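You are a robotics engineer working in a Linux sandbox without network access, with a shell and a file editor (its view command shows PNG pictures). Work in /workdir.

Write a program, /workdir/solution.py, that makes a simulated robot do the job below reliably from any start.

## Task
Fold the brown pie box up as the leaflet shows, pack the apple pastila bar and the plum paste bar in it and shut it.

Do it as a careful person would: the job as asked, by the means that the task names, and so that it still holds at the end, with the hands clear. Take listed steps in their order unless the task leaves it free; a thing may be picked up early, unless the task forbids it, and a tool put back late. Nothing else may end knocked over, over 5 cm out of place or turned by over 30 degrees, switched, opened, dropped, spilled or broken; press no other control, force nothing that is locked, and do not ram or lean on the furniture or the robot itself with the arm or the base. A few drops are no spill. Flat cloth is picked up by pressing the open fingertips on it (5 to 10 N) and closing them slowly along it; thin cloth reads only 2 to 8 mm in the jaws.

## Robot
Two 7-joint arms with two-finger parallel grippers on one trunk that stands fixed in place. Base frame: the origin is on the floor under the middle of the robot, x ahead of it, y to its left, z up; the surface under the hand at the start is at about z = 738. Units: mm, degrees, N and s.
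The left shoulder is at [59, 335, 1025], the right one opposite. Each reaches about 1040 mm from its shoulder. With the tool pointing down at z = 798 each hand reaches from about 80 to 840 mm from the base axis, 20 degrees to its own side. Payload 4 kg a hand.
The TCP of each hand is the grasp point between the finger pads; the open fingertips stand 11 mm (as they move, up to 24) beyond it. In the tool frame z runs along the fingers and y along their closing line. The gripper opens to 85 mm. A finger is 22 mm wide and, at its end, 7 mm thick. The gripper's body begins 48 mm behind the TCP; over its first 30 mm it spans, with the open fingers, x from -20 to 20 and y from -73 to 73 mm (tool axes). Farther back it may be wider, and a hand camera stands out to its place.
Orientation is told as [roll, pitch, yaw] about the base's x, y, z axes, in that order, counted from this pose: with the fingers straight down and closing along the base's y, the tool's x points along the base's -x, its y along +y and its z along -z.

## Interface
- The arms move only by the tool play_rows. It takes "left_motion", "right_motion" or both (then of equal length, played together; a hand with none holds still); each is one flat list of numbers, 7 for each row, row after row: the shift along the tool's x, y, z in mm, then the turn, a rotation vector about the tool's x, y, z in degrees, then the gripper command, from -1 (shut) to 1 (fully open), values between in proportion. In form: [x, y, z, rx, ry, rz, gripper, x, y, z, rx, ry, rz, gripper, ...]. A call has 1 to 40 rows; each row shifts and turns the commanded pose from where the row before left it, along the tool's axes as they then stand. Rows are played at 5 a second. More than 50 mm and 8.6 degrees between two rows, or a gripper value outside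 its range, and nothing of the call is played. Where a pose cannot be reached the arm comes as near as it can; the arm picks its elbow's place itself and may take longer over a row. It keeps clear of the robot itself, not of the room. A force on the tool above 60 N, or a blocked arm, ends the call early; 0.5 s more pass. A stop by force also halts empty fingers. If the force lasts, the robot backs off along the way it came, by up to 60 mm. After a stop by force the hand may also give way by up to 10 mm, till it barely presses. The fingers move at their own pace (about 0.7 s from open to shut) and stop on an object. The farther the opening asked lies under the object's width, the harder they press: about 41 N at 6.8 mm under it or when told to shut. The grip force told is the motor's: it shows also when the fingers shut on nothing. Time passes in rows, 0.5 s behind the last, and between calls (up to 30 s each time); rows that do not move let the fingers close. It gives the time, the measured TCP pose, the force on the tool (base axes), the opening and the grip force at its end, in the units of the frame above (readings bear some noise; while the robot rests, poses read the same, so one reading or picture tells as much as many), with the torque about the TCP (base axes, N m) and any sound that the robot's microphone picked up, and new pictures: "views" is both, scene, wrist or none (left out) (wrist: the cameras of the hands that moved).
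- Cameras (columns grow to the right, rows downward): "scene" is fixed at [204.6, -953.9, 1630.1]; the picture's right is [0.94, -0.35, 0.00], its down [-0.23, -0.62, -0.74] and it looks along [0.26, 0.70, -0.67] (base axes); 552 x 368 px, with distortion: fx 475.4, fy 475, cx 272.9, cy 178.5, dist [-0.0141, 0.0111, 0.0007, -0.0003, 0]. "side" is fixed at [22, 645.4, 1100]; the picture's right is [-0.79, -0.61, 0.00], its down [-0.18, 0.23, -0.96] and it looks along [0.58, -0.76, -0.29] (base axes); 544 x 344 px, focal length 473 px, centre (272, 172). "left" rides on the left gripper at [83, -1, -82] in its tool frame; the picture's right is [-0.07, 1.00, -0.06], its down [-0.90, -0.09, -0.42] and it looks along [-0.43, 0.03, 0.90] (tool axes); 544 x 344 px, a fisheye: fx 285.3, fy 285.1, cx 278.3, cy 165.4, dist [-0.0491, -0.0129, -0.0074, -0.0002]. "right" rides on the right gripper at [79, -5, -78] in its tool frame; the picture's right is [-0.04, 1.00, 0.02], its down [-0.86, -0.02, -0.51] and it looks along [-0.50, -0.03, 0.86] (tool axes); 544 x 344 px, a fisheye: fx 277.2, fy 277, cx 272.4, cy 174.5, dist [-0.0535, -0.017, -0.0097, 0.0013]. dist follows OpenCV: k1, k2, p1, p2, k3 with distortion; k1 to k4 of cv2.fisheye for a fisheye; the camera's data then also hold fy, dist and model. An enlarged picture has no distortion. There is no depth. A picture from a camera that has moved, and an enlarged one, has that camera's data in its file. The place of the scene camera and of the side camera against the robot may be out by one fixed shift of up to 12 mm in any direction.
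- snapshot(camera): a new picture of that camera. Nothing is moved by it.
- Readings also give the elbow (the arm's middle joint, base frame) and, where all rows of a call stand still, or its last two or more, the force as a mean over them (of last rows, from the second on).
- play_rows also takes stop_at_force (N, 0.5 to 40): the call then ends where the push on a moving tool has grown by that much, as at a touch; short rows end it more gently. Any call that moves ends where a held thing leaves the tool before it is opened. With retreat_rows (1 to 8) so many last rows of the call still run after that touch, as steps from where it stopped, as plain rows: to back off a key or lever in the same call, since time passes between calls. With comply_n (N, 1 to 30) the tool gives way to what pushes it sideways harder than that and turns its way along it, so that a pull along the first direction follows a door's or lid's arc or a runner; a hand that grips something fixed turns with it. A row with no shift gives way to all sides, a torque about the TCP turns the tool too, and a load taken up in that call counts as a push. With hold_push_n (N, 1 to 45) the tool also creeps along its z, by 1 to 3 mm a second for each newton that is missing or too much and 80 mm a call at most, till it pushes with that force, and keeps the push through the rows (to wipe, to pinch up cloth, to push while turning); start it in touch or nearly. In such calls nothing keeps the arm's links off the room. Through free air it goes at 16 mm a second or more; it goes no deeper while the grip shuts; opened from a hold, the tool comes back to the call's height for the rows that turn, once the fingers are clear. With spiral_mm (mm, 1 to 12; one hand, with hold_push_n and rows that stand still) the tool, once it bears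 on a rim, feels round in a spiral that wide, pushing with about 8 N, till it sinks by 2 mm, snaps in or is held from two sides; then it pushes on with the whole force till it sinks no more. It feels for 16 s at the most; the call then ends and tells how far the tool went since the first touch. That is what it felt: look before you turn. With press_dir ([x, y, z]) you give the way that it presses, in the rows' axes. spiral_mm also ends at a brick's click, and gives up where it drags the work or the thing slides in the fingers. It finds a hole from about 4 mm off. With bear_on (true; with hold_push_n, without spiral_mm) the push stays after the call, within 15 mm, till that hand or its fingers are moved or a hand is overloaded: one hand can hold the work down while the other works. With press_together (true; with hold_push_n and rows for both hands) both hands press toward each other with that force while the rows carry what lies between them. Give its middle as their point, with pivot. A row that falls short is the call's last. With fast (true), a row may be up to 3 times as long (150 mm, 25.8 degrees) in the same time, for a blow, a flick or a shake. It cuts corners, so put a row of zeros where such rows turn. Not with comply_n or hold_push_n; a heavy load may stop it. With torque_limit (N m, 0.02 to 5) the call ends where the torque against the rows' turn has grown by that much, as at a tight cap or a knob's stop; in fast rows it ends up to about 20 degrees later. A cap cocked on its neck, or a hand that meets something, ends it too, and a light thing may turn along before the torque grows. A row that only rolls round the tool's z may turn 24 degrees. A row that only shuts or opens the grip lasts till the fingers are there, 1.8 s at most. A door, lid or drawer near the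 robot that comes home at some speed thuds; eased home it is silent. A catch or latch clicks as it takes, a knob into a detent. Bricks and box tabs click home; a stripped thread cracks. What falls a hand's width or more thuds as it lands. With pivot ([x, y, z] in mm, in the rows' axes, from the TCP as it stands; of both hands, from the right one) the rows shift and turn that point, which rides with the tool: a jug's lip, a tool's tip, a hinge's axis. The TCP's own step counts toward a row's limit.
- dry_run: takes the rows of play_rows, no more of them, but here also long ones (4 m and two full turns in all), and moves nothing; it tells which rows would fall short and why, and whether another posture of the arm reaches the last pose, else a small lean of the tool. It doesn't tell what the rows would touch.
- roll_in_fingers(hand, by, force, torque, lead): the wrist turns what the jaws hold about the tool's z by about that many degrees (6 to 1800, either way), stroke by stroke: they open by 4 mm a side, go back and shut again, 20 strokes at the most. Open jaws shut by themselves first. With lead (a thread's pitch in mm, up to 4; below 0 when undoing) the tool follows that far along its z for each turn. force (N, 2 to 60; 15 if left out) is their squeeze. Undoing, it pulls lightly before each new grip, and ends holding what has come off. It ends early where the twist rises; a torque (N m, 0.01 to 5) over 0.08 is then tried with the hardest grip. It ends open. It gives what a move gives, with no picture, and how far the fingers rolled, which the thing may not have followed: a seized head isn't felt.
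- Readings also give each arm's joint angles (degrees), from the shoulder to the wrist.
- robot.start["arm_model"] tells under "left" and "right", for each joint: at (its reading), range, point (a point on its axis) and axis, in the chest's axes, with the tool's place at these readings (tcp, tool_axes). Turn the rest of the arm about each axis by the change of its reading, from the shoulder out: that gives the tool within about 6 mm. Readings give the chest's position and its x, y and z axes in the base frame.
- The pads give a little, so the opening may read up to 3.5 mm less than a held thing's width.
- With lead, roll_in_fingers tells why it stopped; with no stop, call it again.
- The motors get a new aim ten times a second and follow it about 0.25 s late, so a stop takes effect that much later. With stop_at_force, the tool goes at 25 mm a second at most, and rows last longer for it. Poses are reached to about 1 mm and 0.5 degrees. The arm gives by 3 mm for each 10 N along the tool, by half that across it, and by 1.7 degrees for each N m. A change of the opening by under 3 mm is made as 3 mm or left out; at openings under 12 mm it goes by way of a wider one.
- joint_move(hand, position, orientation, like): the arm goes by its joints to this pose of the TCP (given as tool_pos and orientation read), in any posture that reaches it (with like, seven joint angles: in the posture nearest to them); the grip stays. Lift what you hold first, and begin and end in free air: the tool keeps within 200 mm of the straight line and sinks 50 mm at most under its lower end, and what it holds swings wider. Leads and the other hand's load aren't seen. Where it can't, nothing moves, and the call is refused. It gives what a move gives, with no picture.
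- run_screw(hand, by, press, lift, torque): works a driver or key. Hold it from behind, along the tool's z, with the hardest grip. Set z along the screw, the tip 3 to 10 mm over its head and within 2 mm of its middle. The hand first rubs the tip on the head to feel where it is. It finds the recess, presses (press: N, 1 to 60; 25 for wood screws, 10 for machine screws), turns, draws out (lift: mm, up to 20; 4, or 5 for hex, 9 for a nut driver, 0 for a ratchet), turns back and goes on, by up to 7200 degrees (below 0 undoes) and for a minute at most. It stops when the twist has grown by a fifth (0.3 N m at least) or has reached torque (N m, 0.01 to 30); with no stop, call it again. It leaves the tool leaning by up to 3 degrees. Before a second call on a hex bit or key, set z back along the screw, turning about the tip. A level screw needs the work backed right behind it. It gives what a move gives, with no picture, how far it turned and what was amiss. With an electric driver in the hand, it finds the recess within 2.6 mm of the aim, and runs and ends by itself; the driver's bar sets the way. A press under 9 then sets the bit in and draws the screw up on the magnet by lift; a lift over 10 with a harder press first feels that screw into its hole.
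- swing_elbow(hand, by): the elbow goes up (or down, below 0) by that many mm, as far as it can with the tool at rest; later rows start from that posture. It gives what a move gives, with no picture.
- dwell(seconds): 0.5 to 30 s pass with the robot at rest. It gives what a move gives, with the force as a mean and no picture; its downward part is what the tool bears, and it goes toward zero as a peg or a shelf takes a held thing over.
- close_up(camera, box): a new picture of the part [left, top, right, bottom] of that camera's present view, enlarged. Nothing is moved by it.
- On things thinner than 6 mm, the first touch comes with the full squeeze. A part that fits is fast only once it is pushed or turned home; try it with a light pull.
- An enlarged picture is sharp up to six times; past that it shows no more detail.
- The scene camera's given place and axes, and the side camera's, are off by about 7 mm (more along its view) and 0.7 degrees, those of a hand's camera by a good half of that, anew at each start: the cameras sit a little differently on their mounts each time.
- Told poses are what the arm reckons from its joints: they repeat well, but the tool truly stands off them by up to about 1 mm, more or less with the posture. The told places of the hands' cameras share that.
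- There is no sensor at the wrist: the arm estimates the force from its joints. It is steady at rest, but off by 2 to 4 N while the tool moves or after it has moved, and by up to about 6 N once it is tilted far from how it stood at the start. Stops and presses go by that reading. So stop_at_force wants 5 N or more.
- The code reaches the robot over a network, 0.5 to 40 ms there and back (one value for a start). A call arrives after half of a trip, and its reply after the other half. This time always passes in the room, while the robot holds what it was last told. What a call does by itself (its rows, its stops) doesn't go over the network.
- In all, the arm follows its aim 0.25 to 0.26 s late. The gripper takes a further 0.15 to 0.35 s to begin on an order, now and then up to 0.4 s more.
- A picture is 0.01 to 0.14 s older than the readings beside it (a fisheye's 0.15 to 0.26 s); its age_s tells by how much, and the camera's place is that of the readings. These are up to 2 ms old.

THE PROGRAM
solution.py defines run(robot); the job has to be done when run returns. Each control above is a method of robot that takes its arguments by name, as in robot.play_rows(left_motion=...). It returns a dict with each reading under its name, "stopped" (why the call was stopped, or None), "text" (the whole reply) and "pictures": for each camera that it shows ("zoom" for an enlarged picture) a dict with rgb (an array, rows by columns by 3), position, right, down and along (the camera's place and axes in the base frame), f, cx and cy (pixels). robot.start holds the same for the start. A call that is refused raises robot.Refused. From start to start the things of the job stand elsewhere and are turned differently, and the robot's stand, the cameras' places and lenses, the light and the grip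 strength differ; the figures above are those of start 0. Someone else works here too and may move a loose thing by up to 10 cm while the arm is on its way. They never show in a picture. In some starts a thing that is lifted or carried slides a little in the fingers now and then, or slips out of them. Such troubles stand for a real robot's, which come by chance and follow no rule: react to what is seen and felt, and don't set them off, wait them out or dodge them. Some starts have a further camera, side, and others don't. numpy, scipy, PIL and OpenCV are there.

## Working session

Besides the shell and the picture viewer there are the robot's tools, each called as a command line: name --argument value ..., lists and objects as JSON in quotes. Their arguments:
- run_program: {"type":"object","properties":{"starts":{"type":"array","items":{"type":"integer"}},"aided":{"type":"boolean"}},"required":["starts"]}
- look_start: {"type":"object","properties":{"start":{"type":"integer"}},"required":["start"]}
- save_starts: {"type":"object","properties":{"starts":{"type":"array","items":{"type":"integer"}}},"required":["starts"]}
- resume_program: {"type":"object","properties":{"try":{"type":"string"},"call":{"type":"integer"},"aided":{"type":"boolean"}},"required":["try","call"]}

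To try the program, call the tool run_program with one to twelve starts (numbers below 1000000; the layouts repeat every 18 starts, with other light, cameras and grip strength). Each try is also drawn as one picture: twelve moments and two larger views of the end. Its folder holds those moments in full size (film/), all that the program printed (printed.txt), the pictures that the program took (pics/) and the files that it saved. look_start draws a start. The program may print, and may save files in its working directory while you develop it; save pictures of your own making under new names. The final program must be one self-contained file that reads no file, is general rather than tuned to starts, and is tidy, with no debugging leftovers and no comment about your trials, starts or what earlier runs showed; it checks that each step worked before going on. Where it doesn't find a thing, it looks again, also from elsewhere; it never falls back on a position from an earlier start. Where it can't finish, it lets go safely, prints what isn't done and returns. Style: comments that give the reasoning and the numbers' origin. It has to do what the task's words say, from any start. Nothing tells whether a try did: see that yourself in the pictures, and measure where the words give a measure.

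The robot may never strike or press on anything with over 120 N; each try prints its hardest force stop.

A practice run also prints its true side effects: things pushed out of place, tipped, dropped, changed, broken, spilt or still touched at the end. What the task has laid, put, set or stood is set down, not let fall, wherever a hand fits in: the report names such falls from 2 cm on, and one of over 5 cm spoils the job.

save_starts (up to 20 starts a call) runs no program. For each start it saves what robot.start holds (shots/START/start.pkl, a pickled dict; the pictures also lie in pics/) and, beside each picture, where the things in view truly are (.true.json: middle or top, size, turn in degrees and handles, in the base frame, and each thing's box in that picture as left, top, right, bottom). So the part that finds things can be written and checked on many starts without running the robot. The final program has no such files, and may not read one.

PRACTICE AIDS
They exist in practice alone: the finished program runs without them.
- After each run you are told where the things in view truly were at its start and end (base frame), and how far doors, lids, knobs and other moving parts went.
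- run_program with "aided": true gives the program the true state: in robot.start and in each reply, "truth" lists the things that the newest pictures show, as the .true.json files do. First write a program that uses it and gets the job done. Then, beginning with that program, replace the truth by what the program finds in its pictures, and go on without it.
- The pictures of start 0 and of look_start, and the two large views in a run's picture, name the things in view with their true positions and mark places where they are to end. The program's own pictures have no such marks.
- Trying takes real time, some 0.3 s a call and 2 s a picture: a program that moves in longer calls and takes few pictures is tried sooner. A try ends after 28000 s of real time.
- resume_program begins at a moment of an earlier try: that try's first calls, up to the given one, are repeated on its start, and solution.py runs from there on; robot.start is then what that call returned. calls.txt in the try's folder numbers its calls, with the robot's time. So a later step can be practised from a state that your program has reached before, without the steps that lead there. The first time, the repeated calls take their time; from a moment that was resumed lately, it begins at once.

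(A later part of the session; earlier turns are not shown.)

```bash
cd /workdir && cat src/c_job.py
```

```text
# ---------------------------------------------------------------------------- the job

EYE = vec(80, 0, -80)  # a hand's camera in its tool frame
PARKED = {"left": (430, 380, 1030), "right": (430, -480, 1030)}  # base frame
# The left hand works far from its shoulder; leaning toward the robot gives it reach.
UPRIGHT = tool(180, -12)
TILT = 28  # tipping the tray forward by this much makes room for a hand under the lid


def backward(angle):
    """The direction of a panel of the back wall's chain that is raised by this angle."""
    return vec(0, -cos(angle), sin(angle))


def forward(angle):
    """The direction of a panel of the front wall's chain that is raised by this angle."""
    return vec(0, cos(angle), sin(angle))


class Job(Arms):
    def __init__(self, robot):
        super().__init__(robot)
        self.mounts = {hand: np.zeros(6) for hand in HANDS}
        self.blank = self.table = self.board = None

    # ------------------------------------------------------------------------ looking

    def look(self, hand, eye, axes):
        """A picture taken with the hand's camera at `eye`; the tool's axes are the base's."""
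        axes = self.frame.axes.T @ axes
        waypoint = self.within_reach(hand, (vec(*eye) - axes @ EYE, axes, 85))
        self.move(hand, waypoint, views="wrist")
        return View(self.reply["pictures"][hand], hand, self.mounts[hand])

    def park(self, hand):
        self.move(hand, (self.frame.from_base(PARKED[hand]), self.frame.axes.T @ tool(180), 85))

    def locate(self, hand, lines, eye):
        """Moves the frame to where the box's lines are seen, looking from up to three places."""
        def refit(frame):
            return fit([view], lambda: lines, frame, spans=(12, 6, 3, 2.5))

        for shift in (0, 0, 0), (-40, 60 * SIGN[hand], 80), (60, 0, 140):
            view = self.look(hand, vec(*eye) + shift, self.frame.axes @ tool(180, -18))
            fits = [refit(self.frame)]
            if fits[0][2] < 0.7:  # someone may have moved it
                table = self.frame.origin[2]
                plan = Plan(self.frame.origin, (320, 520), table + lines[0][5], 4)
                yaws = self.frame.yaw + np.arange(-45, 46, 3)
                fits += [refit(Frame(x, y, table, yaw))
                         for _, (x, y, yaw) in search(view, plan, [lines], yaws, 3)]
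            frame, _, share = max(fits, key=lambda result: result[2])
            if share > 0.5:
                self.frame = frame
                return
        raise Unfinished("the box can't be found again")

    def locate_lid(self):
        self.locate("right", self.blank.lines("lid"), (10, -self.blank.front - 70, 300))

    def survey(self):
        """Finds the blank, its sizes, the table's height and the room around it."""
        self.unwind("left", (vec(*PARKED["left"]), tool(180), 85))
        self.unwind("right", (vec(440, -300, 1100), tool(180), 85))
        for eye in (550, -220, 1280), (540, -30, 1280), (500, -400, 1280), (640, -200, 1230):
            views = [self.look("right", eye, tool(180, -24))]
            frame, sizes, share = find_blank(views[0], 738)
            if share > 0.5:
                break
        else:
            raise Unfinished("the flat box can't be found")
        # Pictures with the cameras turned different ways tell how they sit on their mounts.
        self.frame = frame
        views += [self.look("right", (0, -50, 330), tool(270, 0, -15)),
                  self.look("right", (0, 0, 330), tool(100, 0, 15)),
                  self.look("right", (0, -60, 390), frame.axes @ tool(180, -17))]
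        self.park("right")
        views += [self.look("left", (0, 120, 330), tool(260)),
                  self.look("left", (0, 60, 300), frame.axes @ tool(180, -20)),
                  self.look("left", (0, 70, 230), tool(110, -8, 22))]
        self.park("left")
        self.move("right", tip((0, 0, 200), tool(180), 0), tip((0, 0, 35), tool(180), 0))
        frame = frame.moved(z=self.feel("right", 60) - 3)
        self.move("right", self.shifted("right", (0, 0, 80)))
        frame, sizes, _ = fit(views[3:4], blank_lines, frame, sizes, (14, 8, 4))
        frame, sizes, share = fit(views, blank_lines, frame, sizes, (14, 10, 6, 4, 2.5, 2.5), True)
        if share < 0.6:
            raise Unfinished("the pictures of the flat box don't agree")
        self.frame, self.blank = frame, Blank(*sizes)
        self.table = Table(views, frame, self.blank)
        self.board = frame.origin + (30, 370, 0)  # where the search for the bars begins

    # ------------------------------------------------------------------------ the tray

    def place_blank(self):
        """Slides the blank to where both hands can work round it, and pins it there."""
        blank, outer = self.blank, self.blank.side + self.blank.height + 15
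        spots = rim_spots(blank.footprint(0), 12, -25)
        # The fingers that lift the walls come down on the table beside them.
        fingers = [(outer, -22, 28, 0), (-outer, -22, 28, 8), (0, blank.front_end + 15, 28, 8)]
        wrists = [("right", outer, blank.front + 40, 400), ("right", -outer, -22, 333),
                  ("left", -70, blank.front, 400)]
        goal = self.table.best_place(self.frame, spots + fingers, wrists, (540, -210, -12))
        for slack in 1, 1, 1, 2, 3, 4:
            self.locate("right", blank.lines("front", "sides", "lid"), (10, -60, 340))
            if self.frame.near(goal, 10 * slack, 3.5 * slack):
                self.park("right")
                if self.pin_with_left((0, blank.front - 33)):
                    return
                self.park("left")
                continue
            self.slide_blank(self.table.way(self.frame, goal, spots))
        raise Unfinished("the flat box can't be slid into reach")

    def slide_blank(self, way):
        """Rubber holds card better than the table does, so two fingers take the blank along."""
        def finger(hand, z):
            y = SIGN[hand] * (self.blank.front + self.blank.height + 25)
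            return tip((0, y, z), tool(180, 0, 20 if hand == "left" else 0), 0)

        for hand in "right", "left":
            self.move(hand, finger(hand, 90), finger(hand, 10))
        # These depths bend each arm as far as about 10 N do.
        pressed = {"left": finger("left", -2), "right": finger("right", -1)}
        self.follow({hand: self.route(hand, [pressed[hand]], 3)
                     + [self.carried(pressed[hand], frame) for frame in way] for hand in HANDS})
        self.frame = way[-1]
        self.follow({hand: self.route(hand, [finger(hand, 90)], 10) for hand in HANDS})
        self.park("left")

    def carried(self, waypoint, frame):
        """Where a hand that holds the box must go to bring the box to `frame`."""
        position, axes, opening = waypoint
        return (self.frame.from_base(frame.to_base(position)),
                about_z(frame.yaw - self.frame.yaw) @ axes, opening)

    def pin_with_left(self, spot):
        """Pins the card, leaning out of the right hand's way; lets go if it isn't on the spot."""
        self.hold("left", spot, tool(180, 0, 30))
        self.locate_lid()
        if np.linalg.norm(self.tip_at("left")[:2] - spot) < 14 and self.force("left")[2] > 25:
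            return True
        self.release("left")
        return False

    def lift_edge(self, hand, crease, outward, length, axes, angle):
        """Starts a flat panel's crease; says whether the panel came along.

        The shut fingers stand on the table and push on the panel's cut edge, toward the crease.
        Friction then carries the edge up with them as they swing about the crease.
        """
        crease, outward = vec(*crease), vec(*outward)
        back = (0, -7 * np.sign(outward @ axes[:, 1]))

        def at(out, z):
            return tip(crease + outward * out + (0, 0, z), axes, 0, back)

        def reached():
            point = self.tip_at(hand, back) - crease
            return point @ outward, point[2]

        self.move(hand, at(length + 9, 100), at(length + 9, 9))
        self.stroke(hand, at(length + 9, -2), step=3, rest=1)
        table = reached()[1]
        self.stroke(hand, at(length - 8, table - 2), step=3, rest=1)
        radius = reached()[0]
        swing = [at(length - 8 + radius * (cos(a) - 1), table + radius * sin(a))
                 for a in (0, 0, *range(0, angle + 1, 3))]
        self.follow({hand: swing}, hold_push_n=11, press_dir=(-outward @ axes).tolist())
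        out, z = reached()
        self.move(hand, at(length + 14, table + 22), step=6)
        return np.hypot(out, z - table) > length - 8

    def fold_side(self, side):
        """Folds a side wall (-1 the near one) right over, so that it springs back to upright."""
        height, axes = self.blank.height, tool(90)
        crease = vec(side * self.blank.side, self.blank.front - 105, 0)

        def at(out, z):
            return tip(crease + (side * out, 0, z), axes, 0, (0, 7 * side))

        def behind(*angles):
            return [at((height - 12) * cos(a) + 1.5 * sin(a),
                       (height - 12) * sin(a) + 1.5 * (1 - cos(a))) for a in angles]

        for _ in range(3):
            if self.lift_edge("right", crease, (side, 0, 0), height, axes, 36):
                break
            self.move("right", self.shifted("right", (0, 0, 80)))
            self.locate_lid()
        else:
            raise Unfinished("a side wall can't be lifted")
        # The edge now stands clear of the table, and the step on a finger's back takes it higher.
        self.stroke("right", at(height + 6, 2), at(height - 6, 2),
                    *[at(height * cos(a) - 5, height * sin(a) - 7) for a in range(10, 61, 5)])
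        self.stroke("right", at(height + 9, 20), at(height + 9, 3), at(height - 2, 3),
                    at(0.69 * height, 0.34 * height), at(0.38 * height, 0.59 * height),
                    at(6, height - 16), *behind(*range(100, 151, 10)))
        # From 140 degrees on the ears bear on the table and bend back, which takes force.
        self.follow({"right": behind(154, 158, 162, 165, *[168] * 9)}, hold_push_n=30)
        folded = self.tip_at("right")[2] > 8
        self.move("right", *behind(160, 140, 120, 100, 80), at(25, 100), step=10)
        if not folded:
            raise Unfinished("a side wall slipped from the finger")
        self.locate_lid()

    def fold_ear(self, side, end):
        """Pinches an ear of an upright side wall (end 1 is the front) and turns it inward."""
        height, way = self.blank.height, side * end
        up = vec(side * sin(4), 0, cos(4))
        foot = vec(side * self.blank.side, end * self.blank.ear_crease, 1.5)

        def at(angle, z, opening):
            swing = turn(up, way * angle)
            return tip(foot + up * z + swing @ (0, 40 * end, 0),
                       swing @ tool(180 - 90 * way, 4 * side), opening)

        low, high = height - 28, height + 30
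        # Folding the side wall has left the ear bent outward by 20 to 40 degrees.
        for first in -26, -50, 5:
            self.move("right", at(first, high, 60))
            self.stroke("right", at(first, low, 60), step=15)
            self.follow({"right": [at(first, low, opening) for opening in (40, 24, 12, 0, 0, 0)]})
            if self.width("right") > 1.2:
                break
            self.stroke("right", at(first, low, 30), at(first, high, 30), step=15)
        else:
            raise Unfinished("an ear can't be pinched")
        angles = [*steps(first, 150, 25), *[150] * 26, *steps(150, 90, 8)]
        self.follow({"right": [at(angle, low, 0) for angle in angles]})
        held = self.width("right") > 1.2
        self.jaws("right", 28)
        self.move("right", at(90, high, 28), step=15)
        if not held:
            raise Unfinished("an ear slipped from the fingers")

    def fold_sides(self):
        for side in -1, 1:
            self.fold_side(side)

    def fold_ears(self):
        for side in 1, -1:
            self.fold_ear(side, -1)
        # The front ears swing through the place where the left hand holds the floor.
        self.release("left")
        for _ in range(3):
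            self.locate_lid()
            if self.pin_with_left((20, self.blank.front_end - 20)):
                break
        else:
            raise Unfinished("the box can't be held down")
        for side in -1, 1:
            self.fold_ear(side, 1)

    def raise_front(self):
        """Creases the top of the front wall, and then its foot, while the right hand holds."""
        front, height = self.blank.front, self.blank.height
        self.hold("right", (0, 52 - front), tool(90, 0, -27))
        self.release("left")
        crease, lines = vec(0, front + height + 3.5, 0), self.blank.lines("front")
        for _ in range(3):
            self.locate("left", lines, (20, front + height + 20, 230))
            if self.lift_edge("left", crease, (0, 1, 0), height + 0.5, UPRIGHT, 45):
                break
        else:
            raise Unfinished("the inner wall can't be lifted")

        def pad(out, z, axes=tool(180, -12, 10), opening=70):
            return tip(crease + (0, out, z), axes, opening, (0, -opening / 2))

        def pinch(angle, opening):
            point = (0, front, 0.62 * height) + height * forward(angle) + 7 * forward(45 + angle / 2)
            return tip(point, UPRIGHT, opening)

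        # The outer finger's pad scoops the inner wall up till it stands between the jaws.
        self.move("left", pad(height + 10, 30))
        self.stroke("left", pad(height + 10, 1.5), step=10)
        self.stroke("left", *[pad((height - 3) * cos(a), 1.5 + (height - 1) * (sin(a) - sin(8)))
                              for a in range(8, 60, 5)],
                    pad(14, 0.72 * height), pad(4, 0.72 * height), step=5)
        self.stroke("left", *[pad(4, 0.72 * height, UPRIGHT, opening) for opening in range(66, 0, -9)],
                    pinch(0, 0), step=20, rest=3)
        if not 1.2 < self.width("left") < 6:
            raise Unfinished("the inner wall can't be pinched")
        self.stroke("left", *[pinch(angle, 0) for angle in range(5, 61, 5)], rest=20)
        self.stroke("left", *[pinch(angle, 0) for angle in range(55, 34, -5)])
        self.jaws("left", 50)
        self.move("left", self.shifted("left", (0, 10, 55)), step=15)

    def roll_inner_wall(self):
        """Rolls the inner wall over the front ears; ends with all three layers pinched."""
        height = self.blank.height
        # The hand works toward the near end of the wall, to leave the far end to the other one.
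        foot = vec(42 - self.blank.side, self.blank.front, 0)

        def inner_finger(point, lean, opening):
            return tip(foot + point, tool(180, -20, lean), opening, (0, opening / 2))

        def rolled(wall, roll, lean):
            """The inner finger bears on the inner wall; late on, the outer one backs the front."""
            point = ((0, 0, 3.5) + height * forward(wall) + 7 * forward(wall + roll / 2)
< truncated lines 304-357 >
...(wall), side * angle)
        crease = self.lid_point(wall, 0, self.blank.lid - 42 + away)
        return tip(crease + (side * self.blank.wing_crease, 0, 0) + swing @ (side * 27, 0, 0),
                   swing @ about_x(90 - wall) @ tool(180), opening)

    def flap_grip(self, wall, angle, opening, away=0):
        point = (self.lid_point(wall, 0, self.blank.lid)
                 + (self.blank.flap - 24 + away) * backward(wall + angle))
        return tip(point, about_x(90 - wall - angle) @ tool(180), opening)

    def lid_push(self, wall, lid, part, into=0, tilt=0):
        """The shut fingers on the lid's outer face, `part` of its length from its crease."""
        angle = wall + lid
        point = self.lid_point(wall, lid, part * self.blank.lid) + (into - 1.5) * backward(angle + 90)
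        point[1] += np.clip(lid / 25, 0, 2)  # keeps the back wall pressed against the ears
        return tip(point, about_x(max(104 - angle, 35 + tilt)) @ tool(270), 0,
                   (11 if angle + tilt < 145 else -11, 0))

    def place_tray(self):
        """Slides the tray, held by its front wall, to where the lid has room."""
        blank, grip = self.blank, self.commanded("left")
        spots = rim_spots([(blank.side + 3, blank.back_end, blank.front + 3), blank.footprint(0)[2]],
                          30, 0)
        wrists = [("right", 0, blank.back_end - 230, 400), ("left", -70, blank.front - 110, 400)]
        goal = self.table.best_place(self.frame, spots + [(0, blank.front + 50, 45, 0)], wrists,
                                     (540, -130, -14))
        self.stroke("left", *[self.carried(grip, frame)
                              for frame in self.table.way(self.frame, goal, spots)], step=12, rest=2)
        self.frame = goal
        self.locate_lid()

    def crease_lid(self):
        """Creases the back wall, the wings and the flap while the left hand holds the tray."""
        blank, grip = self.blank, self.commanded("left")
        down = np.linspace(TILT, 0, 12)
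        sag = 34  # where the creased back wall stays under the lid's weight

        def both(tilts, waypoints):
            self.follow({"left": [self.tipped(grip, tilt) for tilt in tilts],
                         "right": [self.tipped(*pair) for pair in zip(waypoints, tilts)]})

        def tipped_wing(*state):
            return self.tipped(self.wing_grip(*state), TILT)

        def pinch(place, away, what):
            self.move("right", place(85, away), step=25)
            self.stroke("right", place(85, 0), step=25)
            self.follow({"right": [place(opening, 0) for opening in (60, 30, 0, 0, 0)]})
            if not 1.2 < self.width("right") < 6:
                raise Unfinished(what + " can't be pinched")

        self.move("right", tip((-110, blank.back_end - 35, 260), tool(180, 0, -62), 85))
        self.follow({"left": [self.tipped(grip, tilt) for tilt in down[::-1]]})
        pinch(lambda *jaws: tipped_wing(-1, -3, 0, *jaws), 110, "the lid")
        both(down, [self.wing_grip(-1, TILT - tilt, 0, 0) for tilt in down])
        self.follow({"right": [self.wing_grip(-1, wall, 0, 0) for wall in steps(TILT, 88, 12)]})
        both(down[::-1], [self.wing_grip(-1, wall, 0, 0) for wall in np.linspace(88, sag, 12)])
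        for side in -1, 1:
            if side == 1:
                pinch(lambda *jaws: tipped_wing(1, sag, 0, *jaws), 110, "a wing")
            self.follow({"right": [tipped_wing(side, sag, angle, 0) for angle in
                                   (*steps(0, 102, 14), *[102] * 18, *steps(102, 56, 7))]})
            self.jaws("right", 40)
            self.move("right", tipped_wing(side, sag, 56, 40, 110), step=25)
        # The flap is left half creased: springing against the front wall, it holds the lid shut.
        pinch(lambda *jaws: self.tipped(self.flap_grip(sag, 0, *jaws), TILT), 45, "the flap")
        states = steps((TILT, sag, 0), (0, 1, 100), 20)
        both(states[:, 0], [self.flap_grip(wall, angle, 0) for _, wall, angle in states])
        self.follow({"right": [self.flap_grip(1, angle, 0)
                               for angle in (*[100] * 12, *steps(100, 55, 7))]})
        self.jaws("right", 24)
        self.move("right", self.flap_grip(1, 55, 24, 70), step=20)

    def square_wings(self):
        """Lays each wing flat on the lid, from where it springs back to square."""
        blank = self.blank
        radius = blank.wing - 12
        for side in 1, -1:
            def at(out, z):
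                point = self.lid_point(0, 0, 72) + (side * (blank.wing_crease + out), 0, z)
                return tip(point, tool(90), 0, (0, 7 * side))

            def behind(*angles):
                return [at(radius * cos(a) + 1.5 * sin(a), radius * sin(a) - 1.5 * cos(a))
                        for a in angles]

            self.move("right", at(blank.wing, 90), at(blank.wing, 0.36 * blank.wing))
            self.stroke("right", at(0.5 * blank.wing, 0.48 * blank.wing), at(6, radius - 4),
                        *behind(100, 115, 130, 145, 160, 176), at(-radius - 2, -1), rest=3)
            self.move("right", *behind(135, 115, 90), at(20, 50), at(20, 90), step=10)

    def raise_back(self):
        """Creases the back wall for good and leaves the lid leaning open."""
        blank, grip = self.blank, self.commanded("left")
        down = np.linspace(TILT, 0, 12)
        self.move("right", tip((-60, blank.back_end - 40, 120), tool(180, 0, -40), 0),
                  tip((0, blank.back_end - 20, 100), tool(270, 0, -70), 0))
        self.follow({"left": [self.tipped(grip, tilt) for tilt in down[::-1]]})
        self.stroke("right", self.tipped(self.lid_push(-2, 0, 0.46, -14, TILT), TILT),
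                    self.tipped(self.lid_push(0, 0, 0.46, 0, TILT), TILT), step=20)
        self.follow({"left": [self.tipped(grip, tilt) for tilt in down], "right": [
            self.tipped(self.lid_push(1.2 * (TILT - tilt), 0.3 * (TILT - tilt), 0.46, 0, tilt), tilt)
            for tilt in down]})
        states = [*steps((1.2 * TILT, 0.3 * TILT, 0.46), (90, 22, 0.48), 16), *[(90, 22, 0.48)] * 24,
                  *steps((90, 22, 0.48), (24, 4, 0.48), 16)]
        self.follow({"right": [self.lid_push(*state) for state in states]})
        self.move("right", self.behind_lid())
        self.jaws("left", 30)
        self.move("left", self.shifted("left", (0, 0, 90)), step=20)

    def behind_lid(self):
        position, axes, opening = self.lid_push(24, 4, 0.48)
        return position + 150 * backward(30), axes, opening

    def locate_tray(self):
        self.look("left", (30, 20, 260), self.frame.axes @ tool(180, -18))

    # ------------------------------------------------------------------------ the bars

    def seek(self, name):
        """Finds a bar; gives its place as (middle of its top, yaw) in the box's frame."""
        hue, table = BARS[name], self.frame.origin[2]
        board = self.frame.from_base(self.board)
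        for eye in [board + (*shift, 380) for shift in (
                (0, 0), (150, 0), (-130, 0), (0, 200), (0, -150))] + [vec(20, 60, 330)]:
            found = find_bar(self.look("left", eye, tool(180, -24)), hue, table)
            if found:
                top, yaw = self.bar_place(*found)
                axes = about_z(yaw) @ UPRIGHT
                view = self.look("left", top + (0, 0, 110) + axes @ EYE, self.frame.axes @ axes)
                found = find_bar(view, hue, table)
            if found:
                return self.bar_place(*found)
        raise Unfinished(f"the {name} can't be found")

    def bar_place(self, frame, top):
        """Of a bar's two ways round, that one is taken which leans the hand toward its shoulder."""
        out = frame.origin - SHOULDER["left"]
        middle = (np.degrees(np.arctan2(out[1], out[0])) * 3 + self.frame.yaw) / 4
        yaw = (frame.yaw - middle + 90) % 180 + middle - 90
        return self.frame.from_base(frame.origin) + (0, 0, top), yaw - self.frame.yaw

    def grip_gently(self):
        """Closes on a bar with about 3 N; gives the opening that does so, or None.

        Jaws that are stopped over a millimetre short of their aim squeeze with 20 N, which
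        dents the paste. They make no change under 3 mm, so each trial starts from wider.
        """
        for opening in np.arange(BAR_WIDTH + 1, BAR_WIDTH - 4, -0.4):
            self.follow({"left": [self.shifted("left", opening=opening + 3.5)] * 3
                         + [self.shifted("left", opening=opening)] * 4})
            if self.grip("left") >= 2.3:
                return opening
        return None

    def carry_bar(self, name, y):
        """Brings a bar to lie across the tray at Y = y; says whether it got there."""
        def at(top, yaw, rise, opening):
            position, axes, _ = tip(vec(*top) + (0, 0, rise), about_z(yaw) @ UPRIGHT, BAR_WIDTH)
            return position, axes, opening

        top, yaw = self.seek(name)
        # Only the thin fingertips fit beside the other bar with room to spare. They centre
        # the bar before the fingers go deeper.
        self.move("left", at(top, yaw, 45, BAR_WIDTH + 12), at(top, yaw, 8, BAR_WIDTH + 12))
        self.stroke("left", at(top, yaw, -4.5, BAR_WIDTH + 12), step=4)
        self.jaws("left", BAR_WIDTH + 3)
        self.stroke("left", at(top, yaw, -14, BAR_WIDTH + 3), step=4)
        opening = self.grip_gently()
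        goal, over = vec(2, y, 3 + BAR_HEIGHT), self.blank.height + 20
        if opening:
            self.move("left", at((*top[:2], over), yaw, 0, opening),
                      at((*goal[:2], over), 0, 0, opening), step=20)
        arrived = opening and self.grip("left") > 0.8
        if arrived:
            self.stroke("left", at(goal, 0, -4, opening), step=12)
            self.stroke("left", at(goal, 0, -13, opening), step=3, rest=1)
        self.jaws("left", BAR_WIDTH + 4)
        self.move("left", self.shifted("left", (0, 0, 80)), step=15)
        return arrived

    def pack(self, name, y):
        for _ in range(4):
            self.locate_tray()
            if self.carry_bar(name, y):
                return
        raise Unfinished(f"the {name} can't be carried")

    def pack_apple_bar(self):
        """The knuckles don't fit next to the front wall, so this bar is pushed there."""
        front = self.blank.front
        self.pack("apple pastila bar", front - 72)

        def behind_bar(y, z):
            return tip((2, y - BAR_WIDTH / 2, z), UPRIGHT, 0, (0, -7))

        self.move("left", behind_bar(front - 81, 90))
        self.stroke("left", behind_bar(front - 81, 18), step=15)
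        self.stroke("left", behind_bar(front - 38, 18), behind_bar(front - 46, 18), step=4)
        self.move("left", behind_bar(front - 46, 100), step=20)

    def pack_plum_bar(self):
        front = self.blank.front
        self.pack("plum paste bar", min(front - 100, -20))

    # ------------------------------------------------------------------------ shutting

    def shut(self):
        """The right hand pushes the lid over while the left one tucks the flap in."""
        blank, front = self.blank, self.blank.front
        self.locate_tray()
        fence, horn = tool(90, 0, 55), tool(90, -12, 8)
        # The back wall is stiffer than the light tray's hold on the table: fence the tray in.
        self.move("left", tip((0, front + 40, 100), fence, 60),
                  tip((0, front + 14, 0.6 * blank.height), fence, 60, (11, 0)))
        self.stroke("left", tip((0, front + 3, 0.6 * blank.height), fence, 60, (11, 0)))
        # At these angles of the lid, the flap's edge is 20 mm over the rim and 16 mm under it.
        ajar, entered = np.degrees(np.arccos((blank.flap + vec(20, -16)) / blank.lid))

        def push(wall, lid, into=0):
            return self.lid_push(wall, lid, np.interp(lid, (10, 60, 90), (0.46, 0.52, 0.6)), into)

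        def flap_edge(lid, angle):
            return (self.lid_point(90, lid, blank.lid) + (0, 2, 0)
                    + blank.flap * backward(90 + lid + angle) + 1.5 * backward(lid + angle))

        def tuck(point):
            return tip(point, horn, 24, (11, 0))

        self.move("right", self.behind_lid(), self.lid_push(24, 4, 0.48))
        # The back wall has to stand before the lid bends far, or the wings meet the back ears.
        self.stroke("right", *[push(*state) for state in (
            (45, 10), (65, 15), (90, 25), (90, 45), (90, ajar))], step=5)
        self.move("left", tip((0, front + 60, 50), fence, 24),
                  tuck(flap_edge(ajar, 40) + (0, 20, -18)), step=20)
        self.stroke("left", *[tuck(flap_edge(ajar, angle) + (0, -2.5, -18))
                              for angle in steps(30, 102, 7)], step=4)
        z, lids = flap_edge(ajar, 102)[2] - 18, steps(ajar, entered, 10)
        self.follow({"left": [tuck((0, min(flap_edge(lid, 102)[1], front - 11), z)) for lid in lids],
                     "right": [push(90, lid) for lid in lids]})
        self.move("left", tuck((0, front + 5, z + 5)), tuck((0, front + 60, z + 30)), step=8)
        self.stroke("right", push(90, 82), push(90, 90), push(90, 90, 4.5), step=3, rest=25)
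        self.move("right", push(90, 90, -5), push(90, 90, -150), step=10)
        self.park("right")
        self.look("left", (30, 20, 260), self.frame.axes @ tool(180, -18))
        self.look("left", (0, front + 110, 230), self.frame.axes @ tool(270, 0, 15))
        self.park("left")

    def let_go(self):
        """Frees both hands from whatever they hold, and lifts them clear."""
        for hand in reversed(HANDS):
            try:
                if hand in self.bearing:
                    self.release(hand)
                self.jaws(hand, min(85, self.width(hand) + 10))
                self.move(hand, self.shifted(hand, -60 * self.commanded(hand)[1][:, 2]), step=15)
            except (Unfinished, self.robot.Refused) as trouble:
                print(f"The {hand} hand can't be lifted clear: {trouble}")


STEPS = [(Job.survey, "find the flat box"), (Job.place_blank, "hold it down"),
         (Job.fold_sides, "fold the side walls"), (Job.fold_ears, "fold the ears"),
         (Job.raise_front, "raise the front wall"), (Job.roll_inner_wall, "roll the inner wall"),
         (Job.lock_tabs, "lock its tabs"),
         (Job.place_tray, "make room for the lid"), (Job.crease_lid, "crease the lid"),
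         (Job.square_wings, "fold the wings"), (Job.raise_back, "raise the back wall"),
         (Job.pack_apple_bar, "pack the apple pastila bar"),
         (Job.pack_plum_bar, "pack the plum paste bar"), (Job.shut, "shut the box")]


def run(robot):
    job = Job(robot)
    for index, (step, _) in enumerate(STEPS):
        try:
            step(job)
        except (Unfinished, robot.Refused) as trouble:
            job.let_go()
            print(f"Stopped: {trouble}. Not done:", ", ".join(name for _, name in STEPS[index:]))
            return
    print("The box is folded, packed and shut.")
```

```bash
cd /workdir && sed -n 292,362p src/c_job.py
```

```text
    def roll_inner_wall(self):
        """Rolls the inner wall over the front ears; ends with all three layers pinched."""
        height = self.blank.height
        # The hand works toward the near end of the wall, to leave the far end to the other one.
        foot = vec(42 - self.blank.side, self.blank.front, 0)

        def inner_finger(point, lean, opening):
            return tip(foot + point, tool(180, -20, lean), opening, (0, opening / 2))

        def rolled(wall, roll, lean):
            """The inner finger bears on the inner wall; late on, the outer one backs the front."""
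            point = ((0, 0, 3.5) + height * forward(wall) + 7 * forward(wall + roll / 2)
                     + (height - 16) * forward(wall + roll) + 1.5 * forward(wall + roll - 90))
            span = (point @ forward(wall + 90) + 2.5) / cos(lean + wall - 90)
            return inner_finger(point, lean, span if roll > 110 else 70)

        self.move("left", inner_finger((0, 1.9 * height, 2.2 * height), 10, 70),
                  inner_finger((0, 1.9 * height, 1.2 * height), 10, 70), step=15)
        self.stroke("left", *[rolled(*state) for state in (
            (45, 35, 10), (70, 50, 15), (78, 80, 25), (80, 105, 25), (82, 120, 22), (85, 135, 14),
            (88, 150, 6), (90, 158, 0))], step=4)
        # The tabs now scrape over the floor. They jam if pushed down, so the hand pulls up a little.
        for opening, rise in (13, 1), (8, 1), (0, 1), (0, 3), (0, 6), (0, 9):
            z = self.tip_at("left")[2] + rise
            self.stroke("left", tip(foot + (0, -3.5, z), tool(180, -20), opening), rest=3)
            if self.width("left") < 11:
                break
        if not 8 < self.width("left") < 11:  # three layers of card
            raise Unfinished("the inner wall doesn't lie against the ears")

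    def lock_tabs(self):
        """The left hand keeps the tabs over their slots while the right one presses them home."""
        blank = self.blank
        self.stroke("left", self.measured("left"))
        self.release("right", 90)
        spot, axes = (blank.side - 22, blank.front - 5), tool(90, 8, -30)
        self.move("right", tip((spot[0], spot[1] - 50, blank.height + 45), axes, 0),
                  tip((*spot, blank.height + 12), axes, 0, (7, 0)))
        # A hard pinch would hold the inner wall up by friction.
        self.jaws("left", self.width("left") - 0.8)
        for force in 32, 45, 45:
            self.press("right", force, 12)
            if self.heard.count("click") >= 2:
                break
            self.jaws("left", self.jaws("left", 0) - 0.8)
        self.jaws("left", 0)
        self.release("right", 25)
        self.move("right", self.shifted("right", (0, -120, 30)))
        if self.heard.count("click") < 2:
            raise Unfinished("the inner wall's tabs haven't clicked home")

    # ------------------------------------------------------------------------ the lid

    def lid_point(self, wall, lid, along):
        """A point in the lid's middle plane, with the back wall and the lid folded so far."""
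        return (vec(0, -self.blank.front, 1.5) + self.blank.height * backward(wall)
                + along * backward(wall + lid))

    def tipped(self, waypoint, angle):
        """A waypoint that goes with the tray as that tips about its front edge."""
        edge, swing = vec(0, self.blank.front + 1.5, 0), about_x(-angle)
        return edge + swing @ (waypoint[0] - edge), swing @ waypoint[1], waypoint[2]

    def wing_grip(self, side, wall, angle, opening, away=0):
        """The jaws astride a wing, coming along its crease from the lid's free end."""
        swing = turn(backward(wall), side * angle)
        crease = self.lid_point(wall, 0, self.blank.lid - 42 + away)
        return tip(crease + (side * self.blank.wing_crease, 0, 0) + swing @ (side * 27, 0, 0),
                   swing @ about_x(90 - wall) @ tool(180), opening)

    def flap_grip(self, wall, angle, opening, away=0):
```

```bash
cd /workdir && cat src/b_vision.py
```

```text
# ---------------------------------------------------------------------------- pictures

class View:
    """A picture of a hand's camera. `mount` corrects the camera's told place and axes."""

    def __init__(self, picture, hand, mount):
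        self.hand, self.mount = hand, mount
        self.lens = {key: picture[key] for key in ("f", "fy", "cx", "cy", "dist")}
        self.told = vec(*picture["position"]), vec(picture["right"], picture["down"],
                                                    picture["along"]).T
        self.lab = cv2.cvtColor(picture["rgb"].astype(np.float32) / 255, cv2.COLOR_RGB2Lab)

    def pose(self):
        position, axes = self.told
        return position + axes @ self.mount[:3], axes @ turn(self.mount[3:], 1)

    def project(self, points):
        """Pixels of points of the base frame, by OpenCV's fisheye model."""
        position, axes = self.pose()
        x, y, z = np.moveaxis((points - position) @ axes, -1, 0)
        radius = np.hypot(x, y) + 1e-9
        angle = np.arctan2(radius, z)
        scale = angle * np.polyval([*self.lens["dist"][::-1], 1], angle ** 2) / radius
        scale = np.where(angle < 1.0, scale, 1e3)  # the picture is black from about 1 rad on
        return np.stack([self.lens["cx"] + self.lens["f"] * x * scale,
                         self.lens["cy"] + self.lens["fy"] * y * scale], -1)

    def colours(self, points):
        """Lab colours at a two-dimensional array of points; NaN outside the picture."""
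        pixels = self.project(points).astype(np.float32)
        return cv2.remap(self.lab, pixels[..., 0], pixels[..., 1], cv2.INTER_LINEAR,
                         borderValue=(np.nan,) * 3)


class Plan:
    """A level grid in the base frame, onto which pictures are laid as if seen from above."""

    def __init__(self, middle, half, z, cell):
        self.corner, self.cell, self.z = vec(*middle[:2]) - half, cell, z
        rows, columns = np.mgrid[:int(2 * half[0] / cell), :int(2 * half[1] / cell)]
        self.points = np.dstack([self.corner[0] + rows * cell, self.corner[1] + columns * cell,
                                 np.full(rows.shape, z)])
        self.shape = rows.shape

    def cells(self, points):
        return (np.asarray(points)[..., :2] - self.corner) / self.cell


# Light and shadow change the lightness more than the hue, so it counts for less.
LAB_WEIGHT = np.float32([0.5, 1, 1])


class Lines:
    """Points along straight lines of a model: cut edges, and creases, which show dark.

    A line is (is_crease, x0, y0, x1, y1, z); each is cut into `counts` pieces.
    """

    def __init__(self, lines, counts=None, spacing=7):
        lines = np.array(lines, float)
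        runs = lines[:, 3:5] - lines[:, 1:3]
        lengths = np.linalg.norm(runs, axis=1)
        self.counts = np.ceil(lengths / spacing).astype(int) if counts is None else counts
        self.line = np.repeat(np.arange(len(lines)), self.counts)
        part = np.concatenate([(np.arange(count) + 0.5) / count for count in self.counts])
        self.points = np.c_[lines[self.line, 1:3] + runs[self.line] * part[:, None],
                            lines[self.line, 5]]
        self.along = np.c_[(runs / lengths[:, None])[self.line], np.zeros(len(part))]
        self.across = self.along @ about_z(90).T
        self.crease = lines[self.line, 0] > 0


def search(view, plan, models, yaws, keep):
    """The likeliest (model index, frame) pairs, by how well the edges' directions agree."""
    image = cv2.GaussianBlur(view.colours(plan.points) * LAB_WEIGHT, (0, 0), 0.6)
    slope = np.nan_to_num(np.gradient(image, axis=0) + 1j * np.gradient(image, axis=1))
    # Squaring makes a slope's sign irrelevant; the divisor lets faint edges count like bold ones.
    field = (slope ** 2).sum(2) / ((abs(slope) ** 2).sum(2) + 0.7 ** 2)
    field = ndimage.gaussian_filter(field, 1)
    spectrum = np.fft.fft2(field)
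    found = []
    for index, model in enumerate(models):
        lines = Lines(model, spacing=plan.cell)
        for yaw in yaws:
            cells = np.round(lines.points @ about_z(yaw).T / plan.cell).astype(int)
            across = lines.across @ about_z(yaw).T
            pattern = np.zeros(plan.shape, complex)
            pattern[cells[:, 0], cells[:, 1]] = (across[:, 0] + 1j * across[:, 1]) ** 2
            scores = np.fft.ifft2(spectrum * np.fft.fft2(pattern).conj()).real / len(cells)
            best = np.unravel_index(scores.argmax(), plan.shape)
            found.append((scores[best], index, (*plan.points[best][:2], yaw)))
    return [entry[1:] for entry in sorted(found, reverse=True)[:keep]]


def measure(view, frame, lines, span):
    """Looks up to `span` mm to either side of each model point for its edge or crease.

    Gives the offsets across the lines, and how distinct each find is (NaN where out of view).
    """
    offsets = np.arange(-span - 6, span + 6.1, 0.5)
    spots = lines.points[:, None] + lines.across[:, None] * offsets[:, None]
    profile = np.mean([view.colours(frame.to_base(spots + lines.along[:, None] * shift))
                       for shift in np.linspace(-3, 3, 5)], 0) * LAB_WEIGHT
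    edge = np.linalg.norm(ndimage.gaussian_filter1d(profile, 2, axis=1, order=1), axis=2) * 5
    dark = ndimage.gaussian_filter1d(profile[..., 0], 4.5, axis=1, order=2, truncate=5) * 90
    response = np.where(lines.crease[:, None], dark, edge)[:, 11:-11]
    seen = np.isfinite(profile).all((1, 2))
    response[~seen] = 0
    best = response[:, 1:-1].argmax(1) + 1
    before, peak, after = (response[np.arange(len(best)), best + k] for k in (-1, 0, 1))
    between = (after - before) / np.maximum(2 * (2 * peak - before - after), 1e-6)
    distinct = np.where((peak >= before) & (peak >= after), np.maximum(peak, 0), 0)
    return offsets[best + 11] + 0.5 * np.clip(between, -1, 1), np.where(seen, distinct, np.nan)


def fit(views, model, frame, sizes=(), spans=(7, 4, 2.5), calibrate=False):
    """Fits a model's place and sizes, and if asked the cameras' mounts, to pictures.

    Gives the frame, the sizes and the share of the visible model points that were found.
    """
    hands = sorted({view.hand for view in views}) if calibrate else []
    mounts = [next(view.mount for view in views if view.hand == hand) for hand in hands]
    values = np.r_[frame.origin[:2], frame.yaw, sizes, np.ravel(mounts)]
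    counts, split = Lines(model(*sizes)).counts, 3 + len(sizes)

    def unpack(values):
        for mount, new in zip(mounts, values[split:].reshape(-1, 6)):
            mount[:] = new
        return (Frame(*values[:2], frame.origin[2], values[2]),
                Lines(model(*values[3:split]), counts))

    for span in spans:
        place, lines = unpack(values)
        finds, hits = [], []
        for view in views:
            offset, distinct = measure(view, place, lines, span)
            hits.append(((abs(offset) < 1.2) & (distinct > 1))[np.isfinite(distinct)])
            use = distinct > 0.7
            spots = (lines.points + lines.across * offset[:, None])[use]
            pixels, across, along = (view.project(place.to_base(spots + shift))
                                     for shift in (0, lines.across[use], lines.along[use]))
            # The row of this inverse turns a step in pixels into millimetres across the line.
            gauge = np.linalg.inv(np.stack([across - pixels, along - pixels], -1))[:, 0]
            finds.append((view, use, pixels, gauge, np.minimum(distinct[use] / 3, 1) ** 0.5))

        def misses(values):
            place, lines = unpack(values)
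            points = place.to_base(lines.points)
            errors = [((view.project(points[use]) - pixels) * gauge).sum(1) * weight
                      for view, use, pixels, gauge, weight in finds]
            # A hand camera is told to sit within about 4 mm and 0.4 degrees of its data.
            prior = values[split:] / np.tile([4, 4, 4, 0.4, 0.4, 0.4], len(mounts))
            return np.concatenate(errors + [prior / 2] * 40)

        values = least_squares(misses, values, loss="cauchy", f_scale=max(0.7, span / 5),
                               x_scale="jac", max_nfev=15).x
    hits = np.concatenate(hits)
    return unpack(values)[0], values[3:split], hits.sum() / max(len(hits), counts.sum() / 2)


# ---------------------------------------------------------------------------- the box

class Blank:
    """The cut card, 3 mm thick. All its panels follow from the floor's size and the walls' height.

    The offsets are those of the cutting pattern, measured on pictures taken from above.
    """

    def __init__(self, width, length, height):
        self.side, self.front, self.height = width / 2, length / 2, height
        self.lid, self.flap = length - 11, height - 8
        self.wing_crease, self.wing = width / 2 - 4.5, height - 8.5
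        self.ear_crease, self.ear = length / 2 - 3.5, 0.4 * width - 1.3
        self.front_end = length / 2 + 2 * height + 4
        self.back_end = -length / 2 - height - self.lid - self.flap

    def footprint(self, margin):
        """Boxes (half width, least Y, greatest Y) that cover the flat blank."""
        hinge = -self.front - self.height
        boxes = [(self.side - 4, self.back_end, self.front_end + 3),
                 (self.side + self.height, hinge - 4, self.ear_crease + self.ear),
                 (self.wing_crease + self.wing, hinge - self.lid + 15, hinge)]
        return [(half + margin, low - margin, high + margin) for half, low, high in boxes]

    def lines(self, *parts):
        """The edges and creases of those parts that still lie flat, on the card's upper face."""
        x, y, h, ear = self.side, self.front, self.height, self.ear_crease
        wing, rim, hinge = self.wing_crease, self.wing_crease + self.wing, -y - h
        end = hinge - self.lid
        half = {
            "front": [(0, 0, self.front_end, 18, self.front_end),
                      (0, 30, self.front_end + 3, 52, self.front_end + 3),  # a tab
                      (0, x - 4, y + 2 * h, x - 4, y + h + 12)],
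            "sides": [(0, x + 6, ear + self.ear, x + h - 14, ear + self.ear),
                      (0, x + h - 2, y + 28, x + h - 2, y + 2),
                      (0, x + h, y - 8, x + h, 8 - y),
                      (0, x + h - 2, -y - 2, x + h - 2, -y - 28),
                      (1, x, y - 8, x, 8 - y),
                      (1, x + 6, ear, x + h - 5, ear), (1, x + h - 5, -ear, x + 6, -ear),
                      (1, x - 8, -y, 0, -y)],
            "lid": [(1, x - 10, hinge, 0, hinge), (1, x - 14, end, 0, end),
                    (1, wing, hinge - 14, wing, end + 14),
                    (0, rim, hinge - 62, rim, end + 28),
                    (0, x - 24, self.back_end, 0, self.back_end)],
        }
        return mirrored([(*line, 3) for part in parts for line in half[part]])


def mirrored(lines):
    return lines + [(crease, -x1, y1, -x0, y0, z) for crease, x0, y0, x1, y1, z in lines]


def blank_lines(*sizes):
    return Blank(*sizes).lines("front", "sides", "lid")


def find_blank(view, table):
    """The frame, sizes and share of points found of the flat blank that fits a picture best."""
    plan = Plan(view.pose()[0], (480, 640), table + 3, 4)
    sizes = [(width, length, 53) for width in (141, 155, 169) for length in (136, 148, 160, 172)]
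    # The blank lies with its front wall toward the robot's left, give or take.
    guesses = search(view, plan, [blank_lines(*size) for size in sizes], range(-75, 76, 3), 4)
    return max((fit([view], blank_lines, Frame(x, y, table, yaw), sizes[index], (12, 8, 5, 3))
                for index, (x, y, yaw) in guesses), key=lambda result: result[2])


# ---------------------------------------------------------------------------- the bars

# Weights for Lab's a and b under which a wrapper, yellow or purple, reads 60 or more.
BARS = {"apple pastila bar": (0.0, 1.1), "plum paste bar": (1.8, -1.2)}
BAR_LENGTH, BAR_WIDTH, BAR_HEIGHT = 108, 44, 21
LABEL_LENGTH, LABEL_WIDTH = 78, 33.8


def label_lines(top):
    x, y = LABEL_LENGTH / 2, LABEL_WIDTH / 2
    return mirrored([(0, 0, y, x - 6, y, top), (0, x, y - 5, x, 5 - y, top),
                     (0, x - 6, -y, 0, -y, top)])


def find_bar(view, hue, table):
    """The frame (X along it) and the height of the top of a bar in a picture, or None."""
    plan = Plan(view.pose()[0], (280, 360), table + 27, 2)
    image = view.colours(plan.points)
    wrapper = np.nan_to_num(np.clip(image[..., 1:] @ np.float32(hue), 0, 60))
    dimness = np.maximum(np.nanpercentile(image[..., 0], 99.5) - image[..., 0], 0)
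    off_white = np.nan_to_num(np.linalg.norm(image[..., 1:], axis=2) + dimness / 2, nan=60)
    cells = np.moveaxis(np.mgrid[-32:33, -32:33], 0, -1) * plan.cell
    guesses = []
    for yaw in range(0, 180, 5):
        spots = abs(cells @ about_z(yaw)[:2, :2])
        label = (spots < (LABEL_LENGTH / 2, LABEL_WIDTH / 2)).all(2)
        rim = (spots < (BAR_LENGTH / 2, BAR_WIDTH / 2)).all(2) & ~label
        # A bar shows as a white label with a rim of the wrapper's colour all round it.
        scores = (cv2.filter2D(wrapper, -1, rim / rim.sum() - label / label.sum())
                  - cv2.filter2D(off_white, -1, label / label.sum()) / 2)
        best = np.unravel_index(scores.argmax(), plan.shape)
        guesses.append((scores[best], *plan.points[best][:2], yaw))
    score, x, y, yaw = max(guesses)
    if score < 10:
        return None
    # The label's size in the picture tells how high it lies.
    frame, (top,), share = fit([view], label_lines, Frame(x, y, table, yaw), (27,), (3, 2.5, 2))
    return (frame, top) if share > 0.75 and 12 < top < 50 else None


# ---------------------------------------------------------------------------- the table

def inside(points, boxes):
    """Which points lie in one of the boxes (half width, least Y, greatest Y) about the Y axis."""
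    x, y = points[..., 0], points[..., 1]
    return np.any([(abs(x) <= half) & (y >= low) & (y <= high) for half, low, high in boxes], 0)


class Table:
    """How far each spot of the table is from its edge and from everything but the blank."""

    def __init__(self, views, frame, blank):
        self.plan = Plan(frame.origin, (450, 600), frame.origin[2], 2)
        spots = frame.from_base(self.plan.points)
        own = inside(spots, blank.footprint(4))
        around = inside(spots, blank.footprint(30)) & ~own
        # Fingers and shadows move from view to view, so a spot has to look plain in one only.
        plain = own.copy()
        for view in views:
            image = view.colours(self.plan.points)
            usual = np.nanmedian(image[around], 0)
            # The median wipes out the planks' seams and keeps the outlines of things.
            image = cv2.medianBlur(np.nan_to_num(image), 5)
            smooth = cv2.GaussianBlur(image * LAB_WEIGHT, (0, 0), 1)
            slope = np.sqrt(sum(np.gradient(smooth, axis=k) ** 2 for k in (0, 1)).sum(2))
            plain |= (ndimage.binary_erosion(slope < 0.9, iterations=2)
                      & (image[..., 0] > 0.55 * usual[0])
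                      & (np.linalg.norm(image[..., 1:] - usual[1:], axis=2) < 14))
        plain |= ndimage.binary_closing(plain, iterations=3) & inside(spots, blank.footprint(10))
        specks, _ = ndimage.label(~plain)
        plain |= np.bincount(specks.ravel())[specks] < 150  # knots and screws, under 6 cm2
        # Narrow gaps in an outline must not join the table to what lies beyond it.
        regions, _ = ndimage.label(ndimage.distance_transform_edt(plain) > 27)
        core = regions == regions[tuple(self.plan.cells(frame.origin).astype(int))]
        free = ndimage.distance_transform_edt(~core) <= 30
        self.edge = self._front_edge(free, frame.origin)
        things = ~free & (self.margin(self.plan.points) > 25)
        self.distance = self.plan.cell * (ndimage.distance_transform_edt(~things)
                                          - ndimage.distance_transform_edt(things))

    def _front_edge(self, free, middle):
        """The straight line on the robot's side along which the free surface mostly ends."""
        ends = self.plan.points[1:][free[1:] & ~free[:-1]]
        lines = []
        for yaw in np.arange(-35, 35.1, 0.5):
            frame = Frame(*middle, yaw)
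            offsets = frame.from_base(ends)[:, 0]
            counts = np.convolve(np.histogram(offsets, np.arange(-440, -20))[0], np.ones(7), "same")
            lines.append((counts.max(), frame.moved(counts.argmax() - 440)))
        return max(lines, key=lambda line: line[0])[1]

    def margin(self, points):
        """How far points lie inside the table's front edge."""
        return self.edge.from_base(points)[..., 0]

    def clearance(self, points):
        """How far points lie from the other things on the table."""
        return ndimage.map_coordinates(self.distance, np.moveaxis(self.plan.cells(points), -1, 0),
                                       order=1, mode="nearest")

    def best_place(self, frame, spots, wrists, ideal):
        """The frame near `ideal` that leaves room on the table and keeps the wrists in reach.

        A spot is (X, Y, the room it wants around it, the room it wants to the table's edge);
        a wrist is (hand, X, Y, Z).
        """
        shifts = np.mgrid[-200:201:5, -300:301:5, :1].reshape(3, -1).T
        origins = (frame.origin + shifts)[:, None]
        spots = np.array(spots, float)
        places = []
        for yaw in range(-40, 21, 2):
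            points = origins + (spots[:, :3] * (1, 1, 0)) @ about_z(yaw).T
            lack = [spots[:, 2] - self.clearance(points), spots[:, 3] - self.margin(points)]
            for hand, *wrist in wrists:
                # The elbow's range lets the wrist stand 245 to 733 mm from the shoulder.
                span = np.linalg.norm(origins + about_z(yaw) @ wrist - SHOULDER[hand], axis=2)
                lack += [(span - 700) / 2, (275 - span) / 2]
            cost = (sum(np.maximum(part.max(1), 0) ** 2 for part in lack)
                    + ((origins[:, 0, :2] - ideal[:2]) ** 2).sum(1) / 20 ** 2
                    + ((yaw - ideal[2]) / 4) ** 2)
            places.append((cost.min(), Frame(*origins[cost.argmin(), 0], yaw)))
        return min(places, key=lambda place: place[0])[1]

    def way(self, start, goal, spots):
        """Frames from start to goal, turning early, evenly or late: whichever has most room."""
        shift, yaw = goal.origin - start.origin, goal.yaw - start.yaw
        parts = steps(0, 1, 2 + int(np.linalg.norm(shift) / 5 + abs(yaw) / 1.5))
        ways = [[Frame(*(start.origin + shift * np.interp(k, shifting, (0, 1))),
                       start.yaw + yaw * np.interp(k, turning, (0, 1))) for k in parts]
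                for shifting, turning in (((0, 1), (0, 1)), ((0, 0.6), (0.4, 1)), ((0.4, 1), (0, 0.6)))]
        points = np.array(spots, float)[:, :3] * (1, 1, 0)
        return min(ways, key=lambda way: sum(
            max(0, 15 - self.clearance(frame.to_base(points)).min()) ** 2 for frame in way))


def rim_spots(boxes, room, margin):
    """Spots every 25 mm or so along the rims of boxes, for Table.best_place."""
    rims = [(0, *ends, 0) for half, low, high in boxes
            for ends in ((0, high, half, high), (half, high, half, low), (half, low, 0, low))]
    points = np.r_[Lines(mirrored(rims), spacing=25).points[:, :2],
                   [line[1:3] for line in mirrored(rims)]]
    hidden = inside(points, [(half - 1, low + 1, high - 1) for half, low, high in boxes])
    return [(*point, room, margin) for point in points[~hidden]]
```

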